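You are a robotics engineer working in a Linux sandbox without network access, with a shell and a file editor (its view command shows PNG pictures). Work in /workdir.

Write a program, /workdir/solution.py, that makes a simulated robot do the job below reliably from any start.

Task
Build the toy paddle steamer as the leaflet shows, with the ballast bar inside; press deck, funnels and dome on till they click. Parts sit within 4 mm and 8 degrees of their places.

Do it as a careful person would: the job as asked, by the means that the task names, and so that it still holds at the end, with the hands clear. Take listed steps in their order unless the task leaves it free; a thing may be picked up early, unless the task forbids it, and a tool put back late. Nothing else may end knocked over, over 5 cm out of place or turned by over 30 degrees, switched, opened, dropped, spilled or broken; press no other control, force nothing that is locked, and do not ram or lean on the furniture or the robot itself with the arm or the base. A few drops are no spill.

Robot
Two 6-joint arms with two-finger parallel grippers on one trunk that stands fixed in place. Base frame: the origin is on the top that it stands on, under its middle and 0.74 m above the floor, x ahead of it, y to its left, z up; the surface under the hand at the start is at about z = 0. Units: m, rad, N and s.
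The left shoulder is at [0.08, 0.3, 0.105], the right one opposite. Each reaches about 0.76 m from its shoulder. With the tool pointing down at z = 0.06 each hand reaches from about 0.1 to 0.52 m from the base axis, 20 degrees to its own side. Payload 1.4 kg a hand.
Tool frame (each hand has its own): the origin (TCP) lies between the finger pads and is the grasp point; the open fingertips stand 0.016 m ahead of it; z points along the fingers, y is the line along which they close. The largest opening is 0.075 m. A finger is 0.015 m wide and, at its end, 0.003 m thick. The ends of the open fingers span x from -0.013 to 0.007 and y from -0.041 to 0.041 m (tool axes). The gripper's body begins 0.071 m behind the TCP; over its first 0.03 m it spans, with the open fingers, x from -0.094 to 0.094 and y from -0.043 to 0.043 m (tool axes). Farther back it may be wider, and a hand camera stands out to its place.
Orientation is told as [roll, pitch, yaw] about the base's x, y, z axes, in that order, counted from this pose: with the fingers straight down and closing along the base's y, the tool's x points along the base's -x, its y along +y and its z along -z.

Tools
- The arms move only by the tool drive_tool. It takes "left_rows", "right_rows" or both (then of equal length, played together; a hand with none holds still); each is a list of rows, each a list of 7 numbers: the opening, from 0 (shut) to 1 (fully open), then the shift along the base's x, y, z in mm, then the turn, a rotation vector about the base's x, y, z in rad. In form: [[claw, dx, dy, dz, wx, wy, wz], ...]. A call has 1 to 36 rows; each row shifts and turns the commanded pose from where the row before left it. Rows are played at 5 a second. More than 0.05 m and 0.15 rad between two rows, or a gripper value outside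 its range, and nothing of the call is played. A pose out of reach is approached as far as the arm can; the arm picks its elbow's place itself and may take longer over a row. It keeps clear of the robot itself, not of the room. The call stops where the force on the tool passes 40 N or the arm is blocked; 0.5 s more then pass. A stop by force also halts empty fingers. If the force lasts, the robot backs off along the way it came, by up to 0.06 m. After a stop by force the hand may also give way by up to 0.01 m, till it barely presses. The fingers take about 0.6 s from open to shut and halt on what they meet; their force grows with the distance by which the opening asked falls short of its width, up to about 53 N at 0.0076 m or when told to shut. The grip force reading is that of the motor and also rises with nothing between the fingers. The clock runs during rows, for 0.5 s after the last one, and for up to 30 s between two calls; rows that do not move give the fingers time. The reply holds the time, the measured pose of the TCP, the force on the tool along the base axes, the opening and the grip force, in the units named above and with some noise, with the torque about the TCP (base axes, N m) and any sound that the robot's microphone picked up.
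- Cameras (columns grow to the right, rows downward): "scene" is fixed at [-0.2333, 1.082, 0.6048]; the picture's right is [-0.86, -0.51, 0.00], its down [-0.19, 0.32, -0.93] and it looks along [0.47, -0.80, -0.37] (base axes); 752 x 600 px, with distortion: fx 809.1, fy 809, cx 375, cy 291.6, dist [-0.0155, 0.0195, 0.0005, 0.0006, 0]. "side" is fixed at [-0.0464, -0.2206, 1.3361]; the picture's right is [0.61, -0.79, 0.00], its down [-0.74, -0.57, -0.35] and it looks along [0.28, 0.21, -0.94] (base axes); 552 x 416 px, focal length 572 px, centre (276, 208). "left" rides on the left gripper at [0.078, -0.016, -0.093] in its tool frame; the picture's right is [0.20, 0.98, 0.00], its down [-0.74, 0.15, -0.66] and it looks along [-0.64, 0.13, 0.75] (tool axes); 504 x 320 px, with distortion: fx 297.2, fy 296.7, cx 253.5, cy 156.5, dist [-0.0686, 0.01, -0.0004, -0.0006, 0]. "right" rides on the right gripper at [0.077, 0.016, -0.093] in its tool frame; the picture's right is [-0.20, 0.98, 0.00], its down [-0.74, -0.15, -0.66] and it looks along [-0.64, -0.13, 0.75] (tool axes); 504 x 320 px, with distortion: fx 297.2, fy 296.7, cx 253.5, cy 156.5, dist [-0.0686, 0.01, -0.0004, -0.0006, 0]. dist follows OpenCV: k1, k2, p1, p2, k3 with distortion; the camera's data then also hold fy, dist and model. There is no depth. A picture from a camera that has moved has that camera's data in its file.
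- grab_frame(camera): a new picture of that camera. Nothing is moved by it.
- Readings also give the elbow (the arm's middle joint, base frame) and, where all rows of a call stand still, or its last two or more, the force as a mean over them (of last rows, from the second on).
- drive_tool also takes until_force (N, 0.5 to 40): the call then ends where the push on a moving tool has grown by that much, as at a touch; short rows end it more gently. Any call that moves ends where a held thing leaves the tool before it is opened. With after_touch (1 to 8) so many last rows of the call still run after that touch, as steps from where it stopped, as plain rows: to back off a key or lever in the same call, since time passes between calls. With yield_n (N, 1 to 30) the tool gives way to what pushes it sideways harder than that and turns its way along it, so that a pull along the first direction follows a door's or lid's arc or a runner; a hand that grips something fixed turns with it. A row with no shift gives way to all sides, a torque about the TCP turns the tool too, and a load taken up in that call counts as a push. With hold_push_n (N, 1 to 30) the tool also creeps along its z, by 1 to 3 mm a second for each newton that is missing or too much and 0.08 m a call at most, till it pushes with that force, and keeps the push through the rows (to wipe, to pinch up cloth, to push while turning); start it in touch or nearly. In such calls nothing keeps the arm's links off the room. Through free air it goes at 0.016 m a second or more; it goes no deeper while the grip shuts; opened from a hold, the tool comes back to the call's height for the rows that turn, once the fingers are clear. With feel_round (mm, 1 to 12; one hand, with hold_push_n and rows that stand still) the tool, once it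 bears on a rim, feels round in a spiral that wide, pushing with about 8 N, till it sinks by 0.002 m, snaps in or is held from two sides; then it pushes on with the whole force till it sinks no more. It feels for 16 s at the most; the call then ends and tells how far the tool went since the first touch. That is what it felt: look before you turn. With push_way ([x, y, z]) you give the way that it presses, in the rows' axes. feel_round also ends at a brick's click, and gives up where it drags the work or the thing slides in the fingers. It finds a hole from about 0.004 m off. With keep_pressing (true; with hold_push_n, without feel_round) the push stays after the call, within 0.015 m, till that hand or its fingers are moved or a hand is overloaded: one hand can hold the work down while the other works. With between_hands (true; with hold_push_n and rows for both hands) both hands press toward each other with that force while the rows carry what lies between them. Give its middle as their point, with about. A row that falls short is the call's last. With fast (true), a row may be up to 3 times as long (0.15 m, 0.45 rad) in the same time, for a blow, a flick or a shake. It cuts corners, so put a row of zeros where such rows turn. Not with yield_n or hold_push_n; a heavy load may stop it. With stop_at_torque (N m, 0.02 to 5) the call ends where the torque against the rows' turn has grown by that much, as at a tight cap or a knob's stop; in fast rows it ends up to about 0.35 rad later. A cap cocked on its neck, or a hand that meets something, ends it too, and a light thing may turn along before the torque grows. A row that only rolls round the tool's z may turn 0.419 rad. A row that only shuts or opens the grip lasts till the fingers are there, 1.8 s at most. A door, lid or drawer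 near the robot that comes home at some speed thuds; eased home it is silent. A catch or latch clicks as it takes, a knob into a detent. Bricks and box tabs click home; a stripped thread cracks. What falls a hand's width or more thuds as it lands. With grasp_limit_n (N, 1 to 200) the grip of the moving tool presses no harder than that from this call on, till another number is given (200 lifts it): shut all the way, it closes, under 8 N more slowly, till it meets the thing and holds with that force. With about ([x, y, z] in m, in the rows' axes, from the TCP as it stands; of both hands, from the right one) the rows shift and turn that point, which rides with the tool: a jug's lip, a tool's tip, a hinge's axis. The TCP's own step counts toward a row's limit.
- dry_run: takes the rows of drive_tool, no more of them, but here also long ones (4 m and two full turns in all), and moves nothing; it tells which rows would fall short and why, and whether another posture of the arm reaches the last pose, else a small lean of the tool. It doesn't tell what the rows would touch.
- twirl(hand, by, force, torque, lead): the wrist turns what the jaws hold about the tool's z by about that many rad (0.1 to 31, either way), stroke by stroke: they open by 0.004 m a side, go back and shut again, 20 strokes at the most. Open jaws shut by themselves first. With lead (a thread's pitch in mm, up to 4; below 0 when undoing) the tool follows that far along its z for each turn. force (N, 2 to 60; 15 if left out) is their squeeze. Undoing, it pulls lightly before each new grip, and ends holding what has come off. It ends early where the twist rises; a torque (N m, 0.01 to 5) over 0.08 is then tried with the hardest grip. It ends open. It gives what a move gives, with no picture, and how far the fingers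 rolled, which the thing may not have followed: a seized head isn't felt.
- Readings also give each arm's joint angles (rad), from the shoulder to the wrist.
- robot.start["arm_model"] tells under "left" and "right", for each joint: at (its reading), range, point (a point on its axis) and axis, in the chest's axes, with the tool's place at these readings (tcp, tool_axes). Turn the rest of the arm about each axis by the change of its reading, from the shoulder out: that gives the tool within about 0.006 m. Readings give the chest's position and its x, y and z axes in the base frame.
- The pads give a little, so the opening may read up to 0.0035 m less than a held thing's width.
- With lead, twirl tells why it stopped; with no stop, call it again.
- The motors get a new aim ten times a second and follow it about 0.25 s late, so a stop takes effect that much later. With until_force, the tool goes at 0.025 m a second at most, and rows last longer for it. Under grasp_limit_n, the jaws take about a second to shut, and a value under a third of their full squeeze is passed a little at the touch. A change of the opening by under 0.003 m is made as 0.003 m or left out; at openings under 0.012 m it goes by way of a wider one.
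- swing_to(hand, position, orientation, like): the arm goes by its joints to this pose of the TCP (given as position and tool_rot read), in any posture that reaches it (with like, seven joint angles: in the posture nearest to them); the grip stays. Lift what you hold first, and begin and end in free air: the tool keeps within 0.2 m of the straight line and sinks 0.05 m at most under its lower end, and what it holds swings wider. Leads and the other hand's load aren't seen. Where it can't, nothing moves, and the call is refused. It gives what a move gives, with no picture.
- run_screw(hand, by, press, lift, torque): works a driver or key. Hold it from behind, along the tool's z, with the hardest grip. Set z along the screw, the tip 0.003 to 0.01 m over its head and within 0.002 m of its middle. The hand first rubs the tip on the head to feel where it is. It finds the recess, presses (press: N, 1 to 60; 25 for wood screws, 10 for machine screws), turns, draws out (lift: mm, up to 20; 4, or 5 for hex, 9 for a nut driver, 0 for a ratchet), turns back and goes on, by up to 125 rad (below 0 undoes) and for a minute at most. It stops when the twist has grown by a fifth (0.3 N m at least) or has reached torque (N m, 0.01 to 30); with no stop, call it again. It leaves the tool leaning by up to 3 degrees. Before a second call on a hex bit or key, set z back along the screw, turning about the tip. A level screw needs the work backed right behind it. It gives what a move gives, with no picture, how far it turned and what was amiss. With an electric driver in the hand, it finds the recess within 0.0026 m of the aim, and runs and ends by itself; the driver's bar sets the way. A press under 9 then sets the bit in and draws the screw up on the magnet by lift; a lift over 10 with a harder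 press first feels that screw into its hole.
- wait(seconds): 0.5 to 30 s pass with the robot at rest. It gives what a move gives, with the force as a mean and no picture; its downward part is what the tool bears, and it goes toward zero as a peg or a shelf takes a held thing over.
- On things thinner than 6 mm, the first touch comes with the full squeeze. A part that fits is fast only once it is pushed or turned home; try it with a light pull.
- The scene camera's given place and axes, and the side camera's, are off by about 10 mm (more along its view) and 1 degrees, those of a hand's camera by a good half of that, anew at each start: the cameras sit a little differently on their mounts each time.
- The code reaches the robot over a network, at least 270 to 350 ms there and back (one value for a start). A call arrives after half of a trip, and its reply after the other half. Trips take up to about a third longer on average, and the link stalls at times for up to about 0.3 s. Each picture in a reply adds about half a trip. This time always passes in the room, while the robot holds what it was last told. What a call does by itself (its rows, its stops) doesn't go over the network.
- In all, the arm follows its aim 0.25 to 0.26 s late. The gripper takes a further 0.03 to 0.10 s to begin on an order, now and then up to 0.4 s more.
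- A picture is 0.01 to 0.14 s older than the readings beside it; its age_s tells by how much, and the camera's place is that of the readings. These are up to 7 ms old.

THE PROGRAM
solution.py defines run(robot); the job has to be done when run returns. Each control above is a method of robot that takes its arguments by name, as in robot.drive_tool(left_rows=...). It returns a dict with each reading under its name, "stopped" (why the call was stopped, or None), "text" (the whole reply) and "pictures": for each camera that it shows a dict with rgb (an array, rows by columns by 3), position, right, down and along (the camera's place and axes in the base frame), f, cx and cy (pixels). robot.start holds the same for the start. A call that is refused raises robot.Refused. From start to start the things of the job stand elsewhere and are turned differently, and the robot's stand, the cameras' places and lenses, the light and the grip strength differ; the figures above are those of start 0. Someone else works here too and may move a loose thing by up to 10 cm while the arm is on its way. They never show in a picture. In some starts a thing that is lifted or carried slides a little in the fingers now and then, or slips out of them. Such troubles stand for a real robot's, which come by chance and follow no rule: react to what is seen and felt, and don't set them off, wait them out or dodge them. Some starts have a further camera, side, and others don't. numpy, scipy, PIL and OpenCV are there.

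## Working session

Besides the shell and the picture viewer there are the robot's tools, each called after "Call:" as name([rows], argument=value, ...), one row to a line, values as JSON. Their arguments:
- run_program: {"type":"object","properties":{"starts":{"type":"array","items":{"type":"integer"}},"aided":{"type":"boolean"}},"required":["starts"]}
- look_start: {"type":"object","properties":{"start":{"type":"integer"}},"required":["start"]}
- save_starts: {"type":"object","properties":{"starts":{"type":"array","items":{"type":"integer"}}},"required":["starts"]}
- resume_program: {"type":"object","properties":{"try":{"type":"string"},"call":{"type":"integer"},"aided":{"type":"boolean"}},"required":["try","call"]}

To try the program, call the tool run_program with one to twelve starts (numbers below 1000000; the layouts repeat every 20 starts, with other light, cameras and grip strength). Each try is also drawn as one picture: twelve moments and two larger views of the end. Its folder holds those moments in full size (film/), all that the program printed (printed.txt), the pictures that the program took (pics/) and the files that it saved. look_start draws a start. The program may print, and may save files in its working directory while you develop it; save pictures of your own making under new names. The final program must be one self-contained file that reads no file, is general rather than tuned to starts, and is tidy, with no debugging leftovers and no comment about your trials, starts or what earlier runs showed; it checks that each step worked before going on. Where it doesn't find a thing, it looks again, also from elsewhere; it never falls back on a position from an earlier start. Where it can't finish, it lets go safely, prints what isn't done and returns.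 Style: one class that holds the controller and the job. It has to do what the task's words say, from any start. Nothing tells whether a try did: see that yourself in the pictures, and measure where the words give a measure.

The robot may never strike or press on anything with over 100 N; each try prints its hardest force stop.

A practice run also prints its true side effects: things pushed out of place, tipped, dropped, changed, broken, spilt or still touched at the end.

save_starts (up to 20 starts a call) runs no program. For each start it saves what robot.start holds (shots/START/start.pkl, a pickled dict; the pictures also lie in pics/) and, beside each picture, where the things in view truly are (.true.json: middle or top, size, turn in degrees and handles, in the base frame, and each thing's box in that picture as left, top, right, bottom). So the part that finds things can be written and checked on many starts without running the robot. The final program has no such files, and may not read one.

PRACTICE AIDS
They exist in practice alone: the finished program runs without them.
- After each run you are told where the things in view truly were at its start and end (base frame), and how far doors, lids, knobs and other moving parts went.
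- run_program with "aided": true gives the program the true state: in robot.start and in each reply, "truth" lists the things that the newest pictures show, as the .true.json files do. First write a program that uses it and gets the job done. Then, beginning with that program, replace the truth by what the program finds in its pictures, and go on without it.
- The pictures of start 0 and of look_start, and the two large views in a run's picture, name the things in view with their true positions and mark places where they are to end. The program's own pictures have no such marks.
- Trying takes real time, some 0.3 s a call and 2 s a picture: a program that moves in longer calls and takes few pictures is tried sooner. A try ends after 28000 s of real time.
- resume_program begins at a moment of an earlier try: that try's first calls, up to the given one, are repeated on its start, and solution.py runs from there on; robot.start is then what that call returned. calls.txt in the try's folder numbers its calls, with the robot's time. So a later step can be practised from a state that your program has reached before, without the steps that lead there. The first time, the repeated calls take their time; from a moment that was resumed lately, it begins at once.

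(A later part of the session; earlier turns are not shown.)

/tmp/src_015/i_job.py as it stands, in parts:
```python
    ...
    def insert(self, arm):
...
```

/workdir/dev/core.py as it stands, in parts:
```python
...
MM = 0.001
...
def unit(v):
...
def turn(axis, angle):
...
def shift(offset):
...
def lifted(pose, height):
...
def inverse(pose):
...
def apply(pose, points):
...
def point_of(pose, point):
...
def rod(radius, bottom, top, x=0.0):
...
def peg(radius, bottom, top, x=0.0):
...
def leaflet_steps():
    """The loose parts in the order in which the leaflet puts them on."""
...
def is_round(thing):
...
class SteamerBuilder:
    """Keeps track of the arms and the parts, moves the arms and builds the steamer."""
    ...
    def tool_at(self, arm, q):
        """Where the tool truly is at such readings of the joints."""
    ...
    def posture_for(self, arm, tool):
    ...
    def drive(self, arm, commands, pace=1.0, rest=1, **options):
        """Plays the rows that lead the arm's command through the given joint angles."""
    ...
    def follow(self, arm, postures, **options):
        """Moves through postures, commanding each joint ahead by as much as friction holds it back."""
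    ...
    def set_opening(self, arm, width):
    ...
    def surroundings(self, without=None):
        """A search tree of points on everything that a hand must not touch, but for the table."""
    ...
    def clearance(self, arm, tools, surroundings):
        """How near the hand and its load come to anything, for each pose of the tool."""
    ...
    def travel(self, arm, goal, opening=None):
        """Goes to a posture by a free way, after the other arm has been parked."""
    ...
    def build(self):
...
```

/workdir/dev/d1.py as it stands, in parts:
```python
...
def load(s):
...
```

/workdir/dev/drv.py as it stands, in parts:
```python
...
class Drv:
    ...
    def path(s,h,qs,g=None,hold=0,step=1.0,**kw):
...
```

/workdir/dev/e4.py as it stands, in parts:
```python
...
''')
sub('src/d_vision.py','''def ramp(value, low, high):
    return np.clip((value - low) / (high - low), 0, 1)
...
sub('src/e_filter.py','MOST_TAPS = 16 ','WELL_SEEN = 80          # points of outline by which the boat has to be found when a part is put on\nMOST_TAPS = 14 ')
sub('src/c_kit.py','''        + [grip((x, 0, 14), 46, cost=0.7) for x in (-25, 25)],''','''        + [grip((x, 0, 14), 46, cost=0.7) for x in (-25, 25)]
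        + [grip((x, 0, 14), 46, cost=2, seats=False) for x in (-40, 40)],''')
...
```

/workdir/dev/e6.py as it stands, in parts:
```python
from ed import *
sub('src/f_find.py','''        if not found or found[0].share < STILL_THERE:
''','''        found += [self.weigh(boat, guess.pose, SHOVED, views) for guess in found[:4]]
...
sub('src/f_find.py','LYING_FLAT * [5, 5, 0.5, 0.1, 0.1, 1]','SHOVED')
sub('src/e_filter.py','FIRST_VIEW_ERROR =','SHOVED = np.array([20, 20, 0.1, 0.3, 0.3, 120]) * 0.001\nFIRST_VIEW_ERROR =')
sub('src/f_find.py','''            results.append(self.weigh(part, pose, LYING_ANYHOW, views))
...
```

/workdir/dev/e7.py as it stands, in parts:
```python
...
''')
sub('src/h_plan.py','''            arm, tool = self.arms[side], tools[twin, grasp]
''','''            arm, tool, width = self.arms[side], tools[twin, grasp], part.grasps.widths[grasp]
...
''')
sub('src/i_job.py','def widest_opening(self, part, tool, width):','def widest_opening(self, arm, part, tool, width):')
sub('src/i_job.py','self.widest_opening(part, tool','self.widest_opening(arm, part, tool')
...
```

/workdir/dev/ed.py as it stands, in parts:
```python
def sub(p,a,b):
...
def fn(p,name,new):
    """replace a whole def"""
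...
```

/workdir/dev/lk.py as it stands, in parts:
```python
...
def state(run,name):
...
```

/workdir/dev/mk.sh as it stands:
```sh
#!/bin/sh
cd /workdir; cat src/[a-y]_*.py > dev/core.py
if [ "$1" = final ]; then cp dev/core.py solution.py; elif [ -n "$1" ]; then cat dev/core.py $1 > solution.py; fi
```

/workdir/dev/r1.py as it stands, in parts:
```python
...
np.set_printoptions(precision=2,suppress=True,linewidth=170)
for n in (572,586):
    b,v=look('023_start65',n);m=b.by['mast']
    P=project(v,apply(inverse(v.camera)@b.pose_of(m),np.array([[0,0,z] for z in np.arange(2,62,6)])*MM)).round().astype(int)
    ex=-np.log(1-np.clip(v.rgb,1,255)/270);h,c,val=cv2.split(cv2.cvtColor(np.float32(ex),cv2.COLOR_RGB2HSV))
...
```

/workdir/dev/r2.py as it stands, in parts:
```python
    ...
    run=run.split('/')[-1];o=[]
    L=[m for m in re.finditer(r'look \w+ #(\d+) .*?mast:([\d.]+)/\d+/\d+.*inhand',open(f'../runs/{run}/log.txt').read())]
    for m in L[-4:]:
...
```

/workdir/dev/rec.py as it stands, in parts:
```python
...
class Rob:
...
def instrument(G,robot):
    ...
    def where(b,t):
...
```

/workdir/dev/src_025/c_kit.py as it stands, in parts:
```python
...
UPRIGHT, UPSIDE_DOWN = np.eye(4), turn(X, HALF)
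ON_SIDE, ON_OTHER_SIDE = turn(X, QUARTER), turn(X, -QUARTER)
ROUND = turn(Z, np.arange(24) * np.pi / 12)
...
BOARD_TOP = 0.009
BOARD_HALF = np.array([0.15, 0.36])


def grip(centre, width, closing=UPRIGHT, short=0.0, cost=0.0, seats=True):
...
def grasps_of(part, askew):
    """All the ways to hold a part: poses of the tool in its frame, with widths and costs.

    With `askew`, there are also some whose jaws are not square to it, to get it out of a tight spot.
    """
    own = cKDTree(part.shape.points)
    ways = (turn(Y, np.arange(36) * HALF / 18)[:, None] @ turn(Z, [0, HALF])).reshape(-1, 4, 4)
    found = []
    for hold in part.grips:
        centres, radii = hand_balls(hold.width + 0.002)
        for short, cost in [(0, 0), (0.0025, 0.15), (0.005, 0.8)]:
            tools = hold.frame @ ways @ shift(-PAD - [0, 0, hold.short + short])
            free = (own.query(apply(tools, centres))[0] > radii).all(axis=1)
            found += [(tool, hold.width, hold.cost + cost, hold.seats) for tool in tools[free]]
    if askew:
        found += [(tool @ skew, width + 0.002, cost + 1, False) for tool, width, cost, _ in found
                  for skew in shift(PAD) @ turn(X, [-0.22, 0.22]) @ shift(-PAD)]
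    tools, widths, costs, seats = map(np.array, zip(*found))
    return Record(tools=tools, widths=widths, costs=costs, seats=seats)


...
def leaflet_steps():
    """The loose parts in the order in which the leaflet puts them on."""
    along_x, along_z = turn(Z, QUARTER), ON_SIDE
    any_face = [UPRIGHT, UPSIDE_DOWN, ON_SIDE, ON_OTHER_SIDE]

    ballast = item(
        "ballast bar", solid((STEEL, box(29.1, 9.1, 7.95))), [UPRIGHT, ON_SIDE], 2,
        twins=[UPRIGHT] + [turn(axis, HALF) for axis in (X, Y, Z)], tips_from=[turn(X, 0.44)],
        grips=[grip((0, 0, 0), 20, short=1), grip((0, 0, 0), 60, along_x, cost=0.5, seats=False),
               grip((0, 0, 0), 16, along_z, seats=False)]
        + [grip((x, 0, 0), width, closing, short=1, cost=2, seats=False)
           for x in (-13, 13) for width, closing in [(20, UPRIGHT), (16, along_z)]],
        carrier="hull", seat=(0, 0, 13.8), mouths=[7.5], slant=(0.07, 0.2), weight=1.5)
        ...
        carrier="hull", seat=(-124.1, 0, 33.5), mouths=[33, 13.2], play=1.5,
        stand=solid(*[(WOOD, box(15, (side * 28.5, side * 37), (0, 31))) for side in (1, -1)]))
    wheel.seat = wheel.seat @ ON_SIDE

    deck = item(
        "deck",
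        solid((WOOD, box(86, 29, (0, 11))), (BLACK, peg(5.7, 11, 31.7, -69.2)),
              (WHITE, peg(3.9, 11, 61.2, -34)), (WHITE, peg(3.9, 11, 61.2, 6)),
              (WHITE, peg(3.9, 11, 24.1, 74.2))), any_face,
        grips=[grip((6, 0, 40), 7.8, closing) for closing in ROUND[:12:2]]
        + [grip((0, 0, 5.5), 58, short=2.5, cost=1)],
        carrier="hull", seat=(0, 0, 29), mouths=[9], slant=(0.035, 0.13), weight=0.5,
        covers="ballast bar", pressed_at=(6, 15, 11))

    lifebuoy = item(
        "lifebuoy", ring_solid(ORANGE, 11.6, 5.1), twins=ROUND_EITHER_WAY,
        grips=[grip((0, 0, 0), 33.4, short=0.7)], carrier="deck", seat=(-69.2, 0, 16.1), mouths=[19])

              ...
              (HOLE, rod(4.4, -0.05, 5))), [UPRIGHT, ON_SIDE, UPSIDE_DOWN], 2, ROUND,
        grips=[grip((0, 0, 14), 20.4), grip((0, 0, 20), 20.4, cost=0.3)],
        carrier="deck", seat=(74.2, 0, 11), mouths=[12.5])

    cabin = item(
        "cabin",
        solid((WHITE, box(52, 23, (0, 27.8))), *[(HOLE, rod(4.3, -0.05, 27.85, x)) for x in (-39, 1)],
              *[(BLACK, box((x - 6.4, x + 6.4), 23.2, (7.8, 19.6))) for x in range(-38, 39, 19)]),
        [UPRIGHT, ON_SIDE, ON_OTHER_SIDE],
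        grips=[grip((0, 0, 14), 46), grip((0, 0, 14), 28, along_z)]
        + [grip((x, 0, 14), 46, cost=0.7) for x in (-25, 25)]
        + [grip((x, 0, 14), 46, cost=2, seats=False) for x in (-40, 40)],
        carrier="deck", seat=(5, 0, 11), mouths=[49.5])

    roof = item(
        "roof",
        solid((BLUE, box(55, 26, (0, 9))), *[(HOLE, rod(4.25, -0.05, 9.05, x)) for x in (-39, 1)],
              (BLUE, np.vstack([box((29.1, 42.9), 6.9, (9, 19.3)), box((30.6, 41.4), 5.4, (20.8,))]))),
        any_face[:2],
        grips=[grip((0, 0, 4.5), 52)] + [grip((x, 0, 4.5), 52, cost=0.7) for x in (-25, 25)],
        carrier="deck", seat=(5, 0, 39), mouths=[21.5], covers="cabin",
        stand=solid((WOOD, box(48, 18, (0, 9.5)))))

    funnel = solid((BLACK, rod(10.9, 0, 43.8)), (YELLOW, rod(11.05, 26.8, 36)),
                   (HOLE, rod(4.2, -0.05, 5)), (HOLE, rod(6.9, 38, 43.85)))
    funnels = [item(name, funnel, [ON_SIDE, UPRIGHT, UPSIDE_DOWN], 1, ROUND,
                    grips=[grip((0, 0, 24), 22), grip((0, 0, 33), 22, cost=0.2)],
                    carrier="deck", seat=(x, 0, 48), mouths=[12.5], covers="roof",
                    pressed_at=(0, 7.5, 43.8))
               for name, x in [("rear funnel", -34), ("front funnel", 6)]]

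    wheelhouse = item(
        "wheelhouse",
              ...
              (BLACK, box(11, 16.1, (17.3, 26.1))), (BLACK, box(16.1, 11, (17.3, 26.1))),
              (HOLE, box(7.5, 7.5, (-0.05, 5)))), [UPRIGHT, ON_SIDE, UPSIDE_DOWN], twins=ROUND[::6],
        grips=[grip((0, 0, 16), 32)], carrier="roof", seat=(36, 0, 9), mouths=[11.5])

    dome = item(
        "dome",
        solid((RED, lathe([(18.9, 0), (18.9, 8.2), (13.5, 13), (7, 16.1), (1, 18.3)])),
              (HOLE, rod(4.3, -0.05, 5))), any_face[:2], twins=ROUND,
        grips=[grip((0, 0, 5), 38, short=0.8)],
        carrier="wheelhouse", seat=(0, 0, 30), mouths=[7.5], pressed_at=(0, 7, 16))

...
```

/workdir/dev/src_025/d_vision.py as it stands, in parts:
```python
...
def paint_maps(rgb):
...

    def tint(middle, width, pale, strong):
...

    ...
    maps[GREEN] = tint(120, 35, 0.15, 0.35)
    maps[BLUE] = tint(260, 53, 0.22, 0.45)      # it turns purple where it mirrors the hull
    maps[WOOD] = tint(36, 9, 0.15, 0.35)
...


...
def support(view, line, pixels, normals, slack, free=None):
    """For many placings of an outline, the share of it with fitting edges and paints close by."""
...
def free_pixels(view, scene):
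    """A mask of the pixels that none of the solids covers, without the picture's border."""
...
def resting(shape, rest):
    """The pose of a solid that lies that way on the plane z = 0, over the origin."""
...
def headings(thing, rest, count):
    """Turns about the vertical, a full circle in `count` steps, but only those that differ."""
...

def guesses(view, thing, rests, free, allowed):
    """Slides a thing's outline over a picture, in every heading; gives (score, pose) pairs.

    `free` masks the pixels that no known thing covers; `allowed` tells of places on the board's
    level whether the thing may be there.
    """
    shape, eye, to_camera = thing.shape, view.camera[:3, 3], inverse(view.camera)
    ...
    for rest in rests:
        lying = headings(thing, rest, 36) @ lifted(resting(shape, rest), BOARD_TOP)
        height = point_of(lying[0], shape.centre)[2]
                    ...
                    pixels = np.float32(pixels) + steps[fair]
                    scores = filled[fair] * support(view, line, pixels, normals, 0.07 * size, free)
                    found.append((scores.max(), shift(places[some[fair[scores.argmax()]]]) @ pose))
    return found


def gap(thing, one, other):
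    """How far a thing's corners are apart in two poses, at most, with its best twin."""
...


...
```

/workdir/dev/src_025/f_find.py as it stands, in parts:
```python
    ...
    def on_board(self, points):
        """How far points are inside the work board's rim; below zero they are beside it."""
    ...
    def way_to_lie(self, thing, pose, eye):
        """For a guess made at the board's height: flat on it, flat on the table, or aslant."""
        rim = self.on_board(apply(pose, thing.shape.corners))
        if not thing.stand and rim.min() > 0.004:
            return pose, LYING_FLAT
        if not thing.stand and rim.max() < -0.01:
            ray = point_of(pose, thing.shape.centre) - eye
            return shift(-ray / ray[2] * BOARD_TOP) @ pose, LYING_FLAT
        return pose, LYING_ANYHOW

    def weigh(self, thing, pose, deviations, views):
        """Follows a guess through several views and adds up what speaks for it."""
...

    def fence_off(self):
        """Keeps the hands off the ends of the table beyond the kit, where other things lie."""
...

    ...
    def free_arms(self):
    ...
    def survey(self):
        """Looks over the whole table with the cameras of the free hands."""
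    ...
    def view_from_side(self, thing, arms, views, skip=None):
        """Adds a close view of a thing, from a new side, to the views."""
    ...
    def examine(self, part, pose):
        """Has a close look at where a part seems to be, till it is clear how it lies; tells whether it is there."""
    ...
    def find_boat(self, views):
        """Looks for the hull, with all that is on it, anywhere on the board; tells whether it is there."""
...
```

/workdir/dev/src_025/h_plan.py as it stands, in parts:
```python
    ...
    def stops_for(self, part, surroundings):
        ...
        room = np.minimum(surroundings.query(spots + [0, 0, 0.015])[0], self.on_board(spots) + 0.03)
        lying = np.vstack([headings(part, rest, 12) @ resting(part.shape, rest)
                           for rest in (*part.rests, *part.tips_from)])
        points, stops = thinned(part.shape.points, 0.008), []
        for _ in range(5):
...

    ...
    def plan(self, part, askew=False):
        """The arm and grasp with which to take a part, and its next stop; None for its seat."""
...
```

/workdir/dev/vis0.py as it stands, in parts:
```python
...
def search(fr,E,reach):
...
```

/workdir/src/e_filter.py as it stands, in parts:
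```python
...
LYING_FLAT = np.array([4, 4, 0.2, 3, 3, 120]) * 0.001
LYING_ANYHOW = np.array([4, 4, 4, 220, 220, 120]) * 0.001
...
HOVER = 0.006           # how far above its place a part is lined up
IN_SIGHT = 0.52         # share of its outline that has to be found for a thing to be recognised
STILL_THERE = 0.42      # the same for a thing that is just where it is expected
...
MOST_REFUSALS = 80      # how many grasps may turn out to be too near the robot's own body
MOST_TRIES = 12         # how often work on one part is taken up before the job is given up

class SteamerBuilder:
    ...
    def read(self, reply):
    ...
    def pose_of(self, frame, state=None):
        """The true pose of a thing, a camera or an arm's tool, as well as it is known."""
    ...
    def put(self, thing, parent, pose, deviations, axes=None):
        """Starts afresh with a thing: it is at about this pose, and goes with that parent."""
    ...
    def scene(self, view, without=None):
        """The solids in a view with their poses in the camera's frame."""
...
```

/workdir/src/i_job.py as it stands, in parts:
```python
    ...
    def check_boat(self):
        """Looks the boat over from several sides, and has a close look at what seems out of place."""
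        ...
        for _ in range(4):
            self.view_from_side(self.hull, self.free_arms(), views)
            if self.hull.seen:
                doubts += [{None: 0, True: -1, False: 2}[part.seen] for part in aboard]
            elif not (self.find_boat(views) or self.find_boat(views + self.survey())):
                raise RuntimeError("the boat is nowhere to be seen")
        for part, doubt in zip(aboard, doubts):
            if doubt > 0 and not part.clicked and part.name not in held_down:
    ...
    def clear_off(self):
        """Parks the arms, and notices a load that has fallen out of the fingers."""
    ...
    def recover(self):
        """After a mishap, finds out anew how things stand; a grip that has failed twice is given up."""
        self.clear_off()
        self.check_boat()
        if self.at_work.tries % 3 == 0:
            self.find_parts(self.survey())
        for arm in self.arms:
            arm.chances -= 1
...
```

```bash
cd /workdir/dev; export OMP_NUM_THREADS=1; for f in ../runs/02[01345]*/log.txt ../runs/019*/log.txt; do awk -v f=$f '/^> mount/{p=$3} /left the tool/&&/EXC/{o=o" "p":out"} /has shifted/&&/EXC/{o=o" "p":sh"} END{if(o)print substr(f,9,11),o}' $f; done; cat > r3.py <<'E'
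from core import *
np.set_printoptions(precision=2,suppress=True)
for p in leaflet_steps():
    sh=p.bare;g=np.stack(np.meshgrid(*[np.arange(a,b,.001) for a,b in zip(sh.corners.min(0),sh.corners.max(0))]),-1).reshape(-1,3)
    ins=np.zeros(len(g),bool)
    for k in sh.pieces:
        if k.paint!=HOLE:ins|=((g@k.planes[:,:3].T+k.planes[:,3])<0).all(1)
    c=g[ins].mean(0);H=ConvexHull(sh.corners)
    d=unit(np.random.default_rng(0).normal(size=(600,3)))
    for it in range(400):
        low=sh.corners[(d@(sh.corners-c).T).argmin(1)]-c;d=unit(d+0.05*(1-it/400)*unit(low-(low*d).sum(1)[:,None]*d))
    out={}
    for u in d:
        a=np.degrees(np.arccos(np.clip(((p.rests[:,None]@p.twins)[...,2,:3]@u).max(),-1,1)))
        key=(round(a/4)*4,tuple((u*5).round()/5+0) if not is_round(p) else round(u[2],1)) if a>5 else 0
        out.setdefault(key,[]).append(u)
    print(p.name,[(k and k[0],len(v)//6,v[0]) for k,v in out.items() if len(v)>9])
E
python r3.py
```

```text
020_start1/  :sh
021_start40  roof:out
021_start41  lifebuoy:sh cabin:sh rear:out
021_start46  ballast:out deck:sh deck:sh
021_start50  ballast:out
023_start61  cabin:sh
023_start65  mast:sh mast:sh mast:sh mast:sh
023_start66  deck:sh
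023_start79  front:sh
024_start83  ballast:out front:sh
024_start84  rear:sh
024_start86  deck:sh deck:out rear:sh
025_start92  mast:sh mast:sh
025_start95  deck:out deck:out deck:sh deck:sh deck:sh
ballast bar [(0, 93, array([0., 0., 1.])), (88, 3, array([-1., -0.,  0.])), (88, 1, array([ 1.,  0., -0.]))]
paddle wheel [(0, 81, array([ 0.4 , -0.4 ,  0.82])), (8, 17, array([-0.92, -0.38,  0.  ]))]
deck [(0, 51, array([0., 0., 1.])), (28, 23, array([ 0.  ,  0.89, -0.46])), (28, 19, array([-0.  , -0.89, -0.46])), (28, 1, array([-0.48,  0.  , -0.88]))]
lifebuoy [(0, 100, array([0., 0., 1.]))]
barrel [(0, 79, array([-0., -0.,  1.])), (8, 20, array([-0.92, -0.38,  0.  ]))]
cabin [(0, 61, array([-0., -0.,  1.])), (88, 32, array([ 0., -0., -1.])), (88, 4, array([-1., -0.,  0.])), (88, 2, array([ 1., -0., -0.]))]
roof [(0, 42, array([-0.,  0.,  1.])), (8, 44, array([ 0.14, -0.  , -0.99])), (88, 4, array([-0., -1.,  0.])), (88, 4, array([ 0.,  1., -0.])), (88, 1, array([-1.,  0.,  0.]))]
rear funnel [(0, 77, array([ 0., -0.,  1.])), (8, 22, array([-0.92, -0.38,  0.01]))]
front funnel [(0, 77, array([ 0., -0.,  1.])), (8, 22, array([-0.92, -0.38,  0.01]))]
wheelhouse [(0, 81, array([ 0., -0.,  1.])), (32, 4, array([-0.51, -0.  , -0.86])), (32, 5, array([ 0.  , -0.51, -0.86])), (32, 4, array([ 0.51, -0.  , -0.86])), (32, 4, array([-0.  ,  0.51, -0.86]))]
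dome [(0, 33, array([-0., -0.,  1.])), (20, 47, array([ 0.29,  0.19, -0.94])), (88, 19, array([-0.92, -0.38, -0.  ]))]
mast [(0, 74, array([ 0.71, -0.71,  0.08])), (8, 25, array([-0.92, -0.38,  0.08]))]awk: fatal: cannot open file `../runs/019*/log.txt' for reading: No such file or directory
```

```bash
cd /workdir/dev; export OMP_NUM_THREADS=1; awk '/mount mast/{p=1} p' ../runs/025_start92/log.txt | grep -E "mount|plan |EXC|inhand|put_aside|foot_err" | sed 's/  */ /g;s/hull:[^|]* \(!*mast\)/\1/' | cut -c1-160 | head -24; S=.45 python lk.py 025_start95 476r 570 | cut -c1-80
```

```text
> mount mast #674 t=1422
 plan mast #680 right cost 0.20 w15 tilt 15 stop None
 look right #693 mast:0.43/1/72 | inhand [-0.6 0.1 -0.3] [0.4 5.9 0.2] off [ 2.7 -1. 34.4] 3
 look right #699 !mast:0.40/1/68 | inhand [-0. 0. 0.] [-0. 0. -0.] off [-0.3 0.7 25.8] 12
 EXC enter right 0.018 RuntimeError('the mast has shifted in the fingers')
> mount mast #710 t=1515
 look right #713 !mast:0.41/1/69 | inhand [ 0. -0. -0.] [ 0. -0. 0.] off [ 1.5 1.2 33.5] 4
 EXC enter right 0.018 RuntimeError('the mast has shifted in the fingers')
 > put_aside right #735 t=1583
 look right #738 mast:0.59/1/69 | inhand [-0.5 0.1 -0.1] [ 0.5 12.7 0.2] off [ 80.5 -69. -11.4] 73
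> mount mast #746 t=1610
 plan mast #751 right cost 0.24 w15 tilt 20 stop None
 look right #761 mast:0.52/1/64 | inhand [ 0.6 -0. 0.2] [-4.5 -8.3 -1.7] off [ 0.9 0.4 33.4] 7
 look right #766 mast:0.55/1/65 | inhand [ 0.5 -0. 0.2] [ -3.5 -10.1 -1.4] off [-0.5 -0.3 25.1] 10
 look right #775 mast:0.53/1/65 | inhand [ 0.6 -0.1 0.2] [-1.7 -5.4 -0.7] off [-0.5 1. 25. ] 15
 look right #779 mast:0.50/1/63 | inhand [ 0.6 -0.1 0.2] [-1.4 -7.1 -0.5] off [ 0.2 0.4 24.7] 12
 look right #781 mast:0.49/1/64 | inhand [ 0.6 -0.1 0.2] [-1.5 -6.8 -0.6] off [ 0. 0.5 24.9] 13
 look right #785 mast:0.55/1/62 | inhand [ 0.5 -0. 0.1] [ -1.9 -10. -0.7] off [-0.4 0.9 12.9] 31
 look right #790 mast:0.55/1/59 | inhand [ 0.5 -0.1 0.2] [-1.8 -8.9 -0.7] off [-0.5 1.3 0.7] 38
 foot_error mast #790 [-0.1 -0.1 0.8] turn [-36.5 -12. 3.3] truth [296. -79. 87.] y-86 t2 est-true [-0.9 -1.5 0.6]
476r hull:0.88/5/137 wheel:0.78/1/41 !deck:0.06/5/327
570 hull:0.95/5/138 deck:0.83/3/175
```

```bash
cd /workdir/dev; export OMP_NUM_THREADS=1; S=.55 python lk.py 025_start95 476r 025_start92 699r | cut -c1-80; sed -e "s/(572,586)/(699,)/;s/023_start65/025_start92/" -e "s/np.arange(2,62,6)/np.arange(2,80,8)/" r1.py > r1b.py; python r1b.py 2>/dev/null
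```

```text
476r hull:0.88/5/137 wheel:0.78/1/41 !deck:0.06/5/327
699r hull:0.81/1/160 deck:0.95/1/68 barrel:0.56/0/78 roof:0.59/2/46 !mast:0.40/1
[260 116] [  2. 355. 341. 329. 323. 326. 334. 349. 360.] [0.79 0.65 0.56 0.57 0.73] [0.1 0.1 0.1 0.1 0.1]
[260 119] [  0. 350. 333. 320. 315. 322. 333. 350.   0.] [0.74 0.59 0.5  0.57 0.73] [0.1  0.1  0.72 0.1  0.1 ]
[259 122] [  1. 351. 331. 313. 308. 311. 325. 343. 356.] [0.73 0.55 0.48 0.5  0.65] [0.1  0.1  0.98 0.41 0.1 ]
[258 125] [358. 348. 327. 307. 297. 302. 316. 336. 352.] [0.67 0.52 0.42 0.46 0.59] [0.1  0.62 0.79 0.94 0.1 ]
[257 129] [317. 311. 299. 293. 285. 292. 311. 334. 352.] [0.42 0.38 0.4  0.43 0.59] [0.8  0.65 0.71 0.79 0.1 ]
[256 133] [269. 259. 254. 248. 254. 269. 298. 326. 339.] [0.42 0.46 0.45 0.42 0.52] [0.81 0.89 0.86 0.75 0.1 ]
[254 138] [281.  30.  31.  33.  28. 354. 247. 232. 241.] [0.3  0.44 0.36 0.17 0.55] [0.1  0.1  0.1  0.1  0.94]
[253 143] [41. 41. 41. 40. 38. 37. 36. 35. 32.] [0.88 0.88 0.87 0.87 0.83] [0.1 0.1 0.1 0.1 0.1]
[251 149] [44. 44. 43. 43. 41. 41. 40. 40. 38.] [0.92 0.9  0.9  0.9  0.9 ] [0.1 0.1 0.1 0.1 0.1]
[250 155] [44. 45. 44. 43. 43. 42. 40. 39. 39.] [0.91 0.89 0.83 0.88 0.9 ] [0.1 0.1 0.1 0.1 0.1]
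0 9 7.0 0.07 0.4
10 2 2.0 0.08 0.5
20 2 2.0 0.09 1.1
30 0 0.0 nan nan
40 0 0.0 nan nan
50 12 9.0 0.21 1.4
60 36 27.0 0.31 1.3
70 33 21.0 0.68 1.8
```

View /workdir/v/a.png

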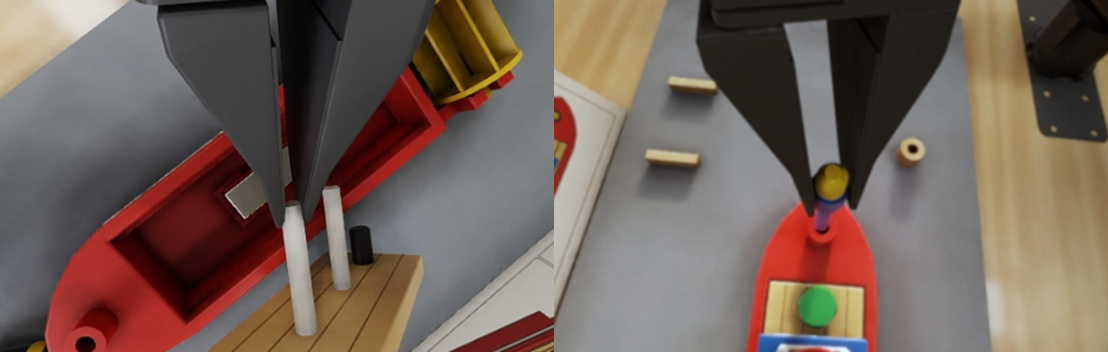

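```bash
cd /workdir/dev; export OMP_NUM_THREADS=1; cat > r4.py <<'E'
import re,glob,collections,numpy as np,sys
D=collections.defaultdict(list);F=[]
for f in sum([glob.glob(f'../runs/{r}*/log.txt') for r in sys.argv[1:]],[]):
    for l in open(f):
        if l.startswith('> mount'):part=l.split('#')[0].split()[-1][:6]
        if 'inhand' in l:
            m=re.findall(r'(!?)%s:([\d.]+)/(\d+)'%part,l)
            if m:
                D[part].append(float(m[-1][1]))
                if m[-1][0]:F.append('%s:%s:%s/%s'%(f[17:19],part,*m[-1][1:]))
for k,v in D.items():print(k,len(v),np.percentile(v,[0,2,10,50]).round(2))
print(*F)
E
python r4.py 021 023 024 025;  python - <<'E'
from ed import *
sub('src/d_vision.py',"tint(260, 53, 0.22, 0.45)","tint(272, 65, 0.22, 0.45)")
E
sh mk.sh; python lk.py 025_start92 693 699 713 781 023_start65 572 586 | sed 's/hull.*mast/mast/'
```

```text
bar 145 [0.67 0.75 0.83 0.88]
wheel 377 [0.62 0.66 0.71 0.78]
deck 158 [0.05 0.06 0.66 0.81]
lifebu 242 [0.5  0.58 0.73 0.85]
barrel 710 [0.24 0.54 0.57 0.64]
cabin 252 [0.59 0.65 0.71 0.89]
roof 265 [0.61 0.67 0.77 0.84]
funnel 678 [0.43 0.58 0.64 0.71]
wheelh 229 [0.57 0.63 0.79 0.85]
dome 190 [0.59 0.63 0.7  0.81]
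mast 209 [0.36 0.41 0.5  0.7 ]
43:barrel:0.26/4 43:barrel:0.24/5 46:deck:0.05/3 46:deck:0.12/8 46:deck:0.08/1 65:mast:0.39/1 65:mast:0.36/1 65:mast:0.41/0 65:mast:0.37/1 86:deck:0.06/0 95:deck:0.06/5 95:deck:0.06/6 95:deck:0.22/4 92:mast:0.40/1 92:mast:0.41/1
693 mast:0.59/1/71
699 mast:0.60/1/68
713 mast:0.58/2/71
781 mast:0.63/1/64
572 mast:0.69/2/81
586 mast:0.67/5/76
```

```bash
cd /workdir/dev; export OMP_NUM_THREADS=1; python - <<'E'
from ed import *
K='src/c_kit.py';V='src/d_vision.py';F='src/f_find.py';J='src/i_job.py'
sub(K,"    any_face = [UPRIGHT, UPSIDE_DOWN, ON_SIDE, ON_OTHER_SIDE]\n","")
sub(K,"(WHITE, peg(3.9, 11, 24.1, 74.2))), any_face,","(WHITE, peg(3.9, 11, 24.1, 74.2))),\n        [UPRIGHT, ON_SIDE, ON_OTHER_SIDE, *turn(X, [2.05, -2.05])],")
sub(K,"        any_face[:2],\n","        [UPRIGHT, turn(Y, -3.0)], tips_from=turn(Y, [1.2, -1.2, 1.35, -1.35]),\n")
sub(K,"(HOLE, rod(4.3, -0.05, 5))), any_face[:2], twins=ROUND,","(HOLE, rod(4.3, -0.05, 5))),\n        [UPRIGHT, UPSIDE_DOWN, turn(X, 2.8)], twins=ROUND, tips_from=[turn(X, 1.15)],")
sub(K,"[UPRIGHT, ON_SIDE, UPSIDE_DOWN], twins=ROUND[::6]","[UPRIGHT, ON_SIDE, turn(X, 2.6)], twins=ROUND[::6]")
sub(K,"BOARD_HALF = np.array([0.15, 0.36])\n","BOARD_HALF = np.array([0.15, 0.36])\nLEDGES = BOARD_TOP + np.array([9, 39, 73]) * MM     # about the heights of the boat's floor, deck and roof\n")
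sub('src/e_filter.py',"MOST_TRIES = 12 ","MOST_TRIES = 25 ")
sub('src/h_plan.py',"""        lying = np.vstack([headings(part, rest, 12) @ resting(part.shape, rest)
                           for rest in (*part.rests, *part.tips_from)])
""","""        upright = (self.pose_of(part) @ part.twins)[:, 2, 2].max() > 0.7
        lying = np.vstack([headings(part, rest, 12) @ resting(part.shape, rest)
                           for rest in (part.rests if upright else (*part.rests, *part.tips_from))])
""")
sub(V,"def guesses(view, thing, rests, free, allowed):","def guesses(view, thing, rests, level, free, allowed):")
sub(V,"""    `free` masks the pixels that no known thing covers; `allowed` tells of places on the board's
    level whether the thing may be there.
""","""    The thing is taken to lie at that level.  `free` masks the pixels in which it may show, and
    `allowed` tells of places whether it may be there.
""")
sub(V,"lifted(resting(shape, rest), BOARD_TOP)","lifted(resting(shape, rest), level)")
sub(V,"""                    scores = filled[fair] * support(view, line, pixels, normals, 0.07 * size, free)
""","""                    line = Record(paints=np.where(line.paints, line.paints, backdrop), weights=line.weights)
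                    scores = filled[fair] * support(view, line, pixels, normals, 0.07 * size, free)
""")
sub(V,"    found = []\n    for rest in rests:","    found, backdrop = [], BULK if level > BOARD_TOP else NOTHING\n    for rest in rests:")
sub(V,"def gap(thing, one, other):",'''def buried(shape, pose, solids):
    """Tells whether much of a solid at that pose would be inside the others."""
    points = apply(pose, 0.8 * shape.points[::len(shape.points) // 100 + 1] + 0.2 * shape.centre)
    within = [(apply(inverse(at), points) @ part.planes[:, :3].T < -part.planes[:, 3]).all(axis=1)
              for other, at in solids for part in other.pieces]
    return np.any(within, axis=0).mean() > 0.3


def gap(thing, one, other):''')
sub(F,'''        """For a guess made at the board's height: flat on it, flat on the table, or aslant."""
        rim = self.on_board(apply(pose, thing.shape.corners))
        if not thing.stand and rim.min() > 0.004:
            return pose, LYING_FLAT
        if not thing.stand and rim.max() < -0.01:
            ray = point_of(pose, thing.shape.centre) - eye
            return shift(-ray / ray[2] * BOARD_TOP) @ pose, LYING_FLAT
        return pose, LYING_ANYHOW
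''','''        """For a guess made at the board's height: flat on it, flat on the table, or aslant."""
        rim = self.on_board(apply(pose, thing.shape.corners))
        if not thing.stand and rim.min() > 0.004:
            return pose, LYING_FLAT
        if not thing.stand and rim.max() < -0.01:
            ray = point_of(pose, thing.shape.centre) - eye
            return shift(-ray / ray[2] * BOARD_TOP) @ pose, LYING_FLAT
        return pose, LYING_ANYHOW
''')
fn(F,'recognise','''
    def recognise(self, thing, views, rests, allowed, on_boat=False):
        """The poses at which the views may show a thing, the likeliest first."""
        tried = []
        for view, level in product(views, LEDGES if on_boat else [BOARD_TOP]):
            free = free_pixels(view, [view.fingers] if on_boat else self.scene(view, thing))
            tried += [(*guess, view) for guess in guesses(view, thing, rests, level, free, allowed)]
        tried.sort(key=lambda guess: -guess[0])
        taken, results = [], []
        for score, pose, view in tried:
            most, weakest = (8, 0.7) if any(result.share > 0.68 for result in results) else (30, 0.5)
            if len(taken) >= most or score < max(0.2, weakest * tried[0][0]):
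                break
            if on_boat and buried(thing.shape, pose, self.solids(thing)):
                continue
            if all(gap(thing, pose, other) > 0.5 * thing.shape.radius for other in taken):
                taken.append(pose)
                in_turn = [view] + [other for other in views if other is not view]
                way = (pose, LYING_ANYHOW) if on_boat else self.way_to_lie(thing, pose, view.camera[:3, 3])
                results.append(self.weigh(thing, *way, in_turn))
        return sorted(results, key=lambda result: -result.evidence)
''')
sub(F,"    def fence_off(self):",'''    def over_boat(self, places):
        return (np.abs(apply(inverse(self.pose_of(self.hull)), places)[:, :2]) < [0.15, 0.055]).all(axis=1)

    def fence_off(self):''')
fn(F,'locate','''
    def view_boat(self, views):
        """Adds a view of the boat from a new side to the views; searches for the boat if it is not there."""
        self.view_from_side(self.hull, self.free_arms(), views)
        if not (self.hull.seen or self.find_boat(views) or self.find_boat(views + self.survey())):
            raise RuntimeError("the boat is nowhere to be seen")

    def whereabouts(self, part):
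        """Yields poses where a part may be: where it was, then what a search of the table or the boat turns up."""
        if part.local is not None:
            yield self.pose_of(part)
        for guess in self.recognise(part, self.survey(), part.rests, self.within_reach)[:4]:
            yield guess.pose
        views = []
        for _ in range(3):
            self.view_boat(views)
        for guess in self.recognise(part, views, part.rests, self.over_boat, on_boat=True)[:2]:
            yield guess.pose

    def locate(self, part):
        if not any(self.examine(part, pose) for pose in self.whereabouts(part)):
            raise RuntimeError(f"the {part.name} is nowhere to be seen")
''')
sub(J,"""            self.view_from_side(self.hull, self.free_arms(), views)
            if self.hull.seen:
                doubts += [{None: 0, True: -1, False: 2}[part.seen] for part in aboard]
            elif not (self.find_boat(views) or self.find_boat(views + self.survey())):
                raise RuntimeError("the boat is nowhere to be seen")
""","""            self.view_boat(views)
            if self.hull.seen:
                doubts += [{None: 0, True: -1, False: 2}[part.seen] for part in aboard]
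""")
sub(J,"""        self.clear_off()
        self.check_boat()
""","""        self.clear_off()
        if self.at_work.parent is None:
            self.locate(self.at_work)       # first of all, as it may hide parts of the boat
        self.check_boat()
""")
E
sh mk.sh; cat > r5.py <<'E'
from lk import *
np.set_printoptions(precision=2,suppress=True,linewidth=170)
import re
run='024_start89';log=open(f'../runs/{run}/log.txt').read()
for name,ks in (('deck',[3,4]),('roof',[1]),('dome',[1,2]),('wheelhouse',[1,2]),('cabin',[1]),('mast',[1]),('paddle',[1])):
  n=int(re.search(r'plan %s[a-z ]* #(\d+)'%name,log)[1])-1
  for k in ks:
    for xy,yaw in (((.44,.2),0.3),((.25,-.25),1.5),((.44,-.1),4)):
        b=state(run,'plan_%d'%n);p=b.by[name];b.make_room_for=lambda a:0;b.robot.dry_run=lambda **k:dict(text='')
        b.put(p,None,shift([*xy,BOARD_TOP])@turn(Z,yaw)@resting(p.shape,p.rests[k]),LYING_FLAT);o=[]
        try:
            for i in range(5):
                r=b.plan(p);o.append('%.1f'%r.cost)
                if r.stop is None:break
                o.append('(%.2f)'%r.stop[2,2]);b.put(p,None,r.stop,LYING_FLAT)
        except RuntimeError as e:o.append('none')
        print(name,k,*o,end=' | ')
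    print()
E
python r5.py
```

```text
deck 3 11.0 (0.00) 6.8 (1.00) 0.0 | deck 3 11.1 (0.00) 7.0 (1.00) 0.4 | deck 3 11.7 (0.00) 7.0 (1.00) 0.4 | 
deck 4 6.8 (0.00) 2.7 | deck 4 33.3 (0.00) 2.7 | deck 4 14.1 (0.00) 2.7 | 
roof 1 12.5 (-0.99) 8.5 (0.22) 1.7 | roof 1 10.2 (0.22) 3.2 | roof 1 13.8 (-0.99) 9.6 (0.22) 3.2 | 
dome 1 none | dome 1 none | dome 1 none | 
dome 2 none | dome 2 none | dome 2 none | 
wheelhouse 1 6.7 (0.00) 2.7 | wheelhouse 1 4.9 | wheelhouse 1 6.7 (0.00) 2.7 | 
wheelhouse 2 10.2 (0.00) 3.5 | wheelhouse 2 8.6 (0.00) 2.7 | wheelhouse 2 11.6 (-0.86) 7.6 (0.00) 2.7 | 
cabin 1 none | cabin 1 none | cabin 1 none | 
mast 1 3.3 | mast 1 3.1 | mast 1 6.6 (0.07) 2.1 | 
paddle 1 2.1 | paddle 1 6.7 (0.00) 1.0 | paddle 1 5.7 | 
```

```bash
cd /workdir/dev; export OMP_NUM_THREADS=1; python - <<'E'
from ed import *
K='src/c_kit.py'
sub(K,"        [UPRIGHT, ON_SIDE, ON_OTHER_SIDE],\n","        [UPRIGHT, ON_SIDE, ON_OTHER_SIDE], tips_from=turn(X, [0.85, -0.85]),\n")
sub(K,"[UPRIGHT, UPSIDE_DOWN, turn(X, 2.8)], twins=ROUND, tips_from=[turn(X, 1.15)],","[UPRIGHT, UPSIDE_DOWN, turn(X, 2.8), ON_SIDE], twins=ROUND,")
sub('dev/r5.py',"(('deck',[3,4]),('roof',[1]),('dome',[1,2]),('wheelhouse',[1,2]),('cabin',[1]),('mast',[1]),('paddle',[1]))","(('dome',[1,2,3]),('cabin',[1,2]))")
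E
sh mk.sh; python r5.py; cat > tail_drop.py <<'E'


def run(robot):
    import sys, fcntl
    sys.path.insert(0, '/workdir/dev')
    import rec
    with open('/tmp/dropcount', 'a+') as f:
        fcntl.flock(f, fcntl.LOCK_EX); f.seek(0); k = len(f.read()); f.write('x')
    SETS = open('/workdir/dev/drops.txt').read().strip().split('\n')
    todo = SETS[k % len(SETS)].split(); rng = np.random.default_rng(k)
    print('drops', todo)
    globals()['MOST_TRIES'] = 7
    carry = SteamerBuilder.carry
    def dropping(b, arm, carrier, places):
        place = carry(b, arm, carrier, places)
        if carrier and arm.load.name.split()[0] in todo:
            todo.remove(arm.load.name.split()[0]); T = b.pose_of(arm); sur = b.surroundings(arm.load)
            for _ in range(30):
                G = shift(T[:3, 3] + rng.uniform([-.015, -.03, .005], [.015, .03, .03])) @ turn(Z, rng.uniform(-.3, .3)) @ shift(-T[:3, 3]) @ T
                q = b.posture_for(arm, G)
                if b.clearance(arm, b.tool_at(arm, q), sur) > .008:
                    b.travel(arm, q); break
            b.set_opening(arm, arm.opening + .015)
            b.drive(arm, [arm.command], rest=5)
            b.follow(arm, [b.posture_for(arm, lifted(b.pose_of(arm), .04))])
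            raise RuntimeError('test drop ' + arm.load.name)
        return place
    SteamerBuilder.carry = dropping
    b, go = rec.instrument(globals(), robot)
    go(lambda b: b.build())
E
cat > drops.txt <<'E'
ballast lifebuoy rear mast
ballast barrel front dome
paddle lifebuoy wheelhouse
deck barrel dome
deck roof mast
cabin front wheelhouse
roof rear dome
paddle cabin mast
E
rm -f /tmp/dropcount; cd ..; sh dev/mk.sh dev/tail_drop.py; python -c "import solution"; cp -r src dev/src_026
```

```text
dome 1 10.1 (0.00) 3.2 | dome 1 10.6 (0.00) 3.0 | dome 1 12.2 (-0.94) 8.5 (0.00) 3.0 | 
dome 2 9.4 (0.00) 2.7 | dome 2 8.9 (0.00) 3.0 | dome 2 9.9 (0.00) 3.2 | 
dome 3 3.5 | dome 3 3.2 | dome 3 5.1 | 
cabin 1 7.0 (0.66) 2.5 | cabin 1 7.9 (0.66) 3.4 | cabin 1 10.1 (0.66) 3.4 | 
cabin 2 6.9 (0.66) 2.0 | cabin 2 6.6 (0.66) 2.0 | cabin 2 9.1 (0.66) 2.0 | 
```

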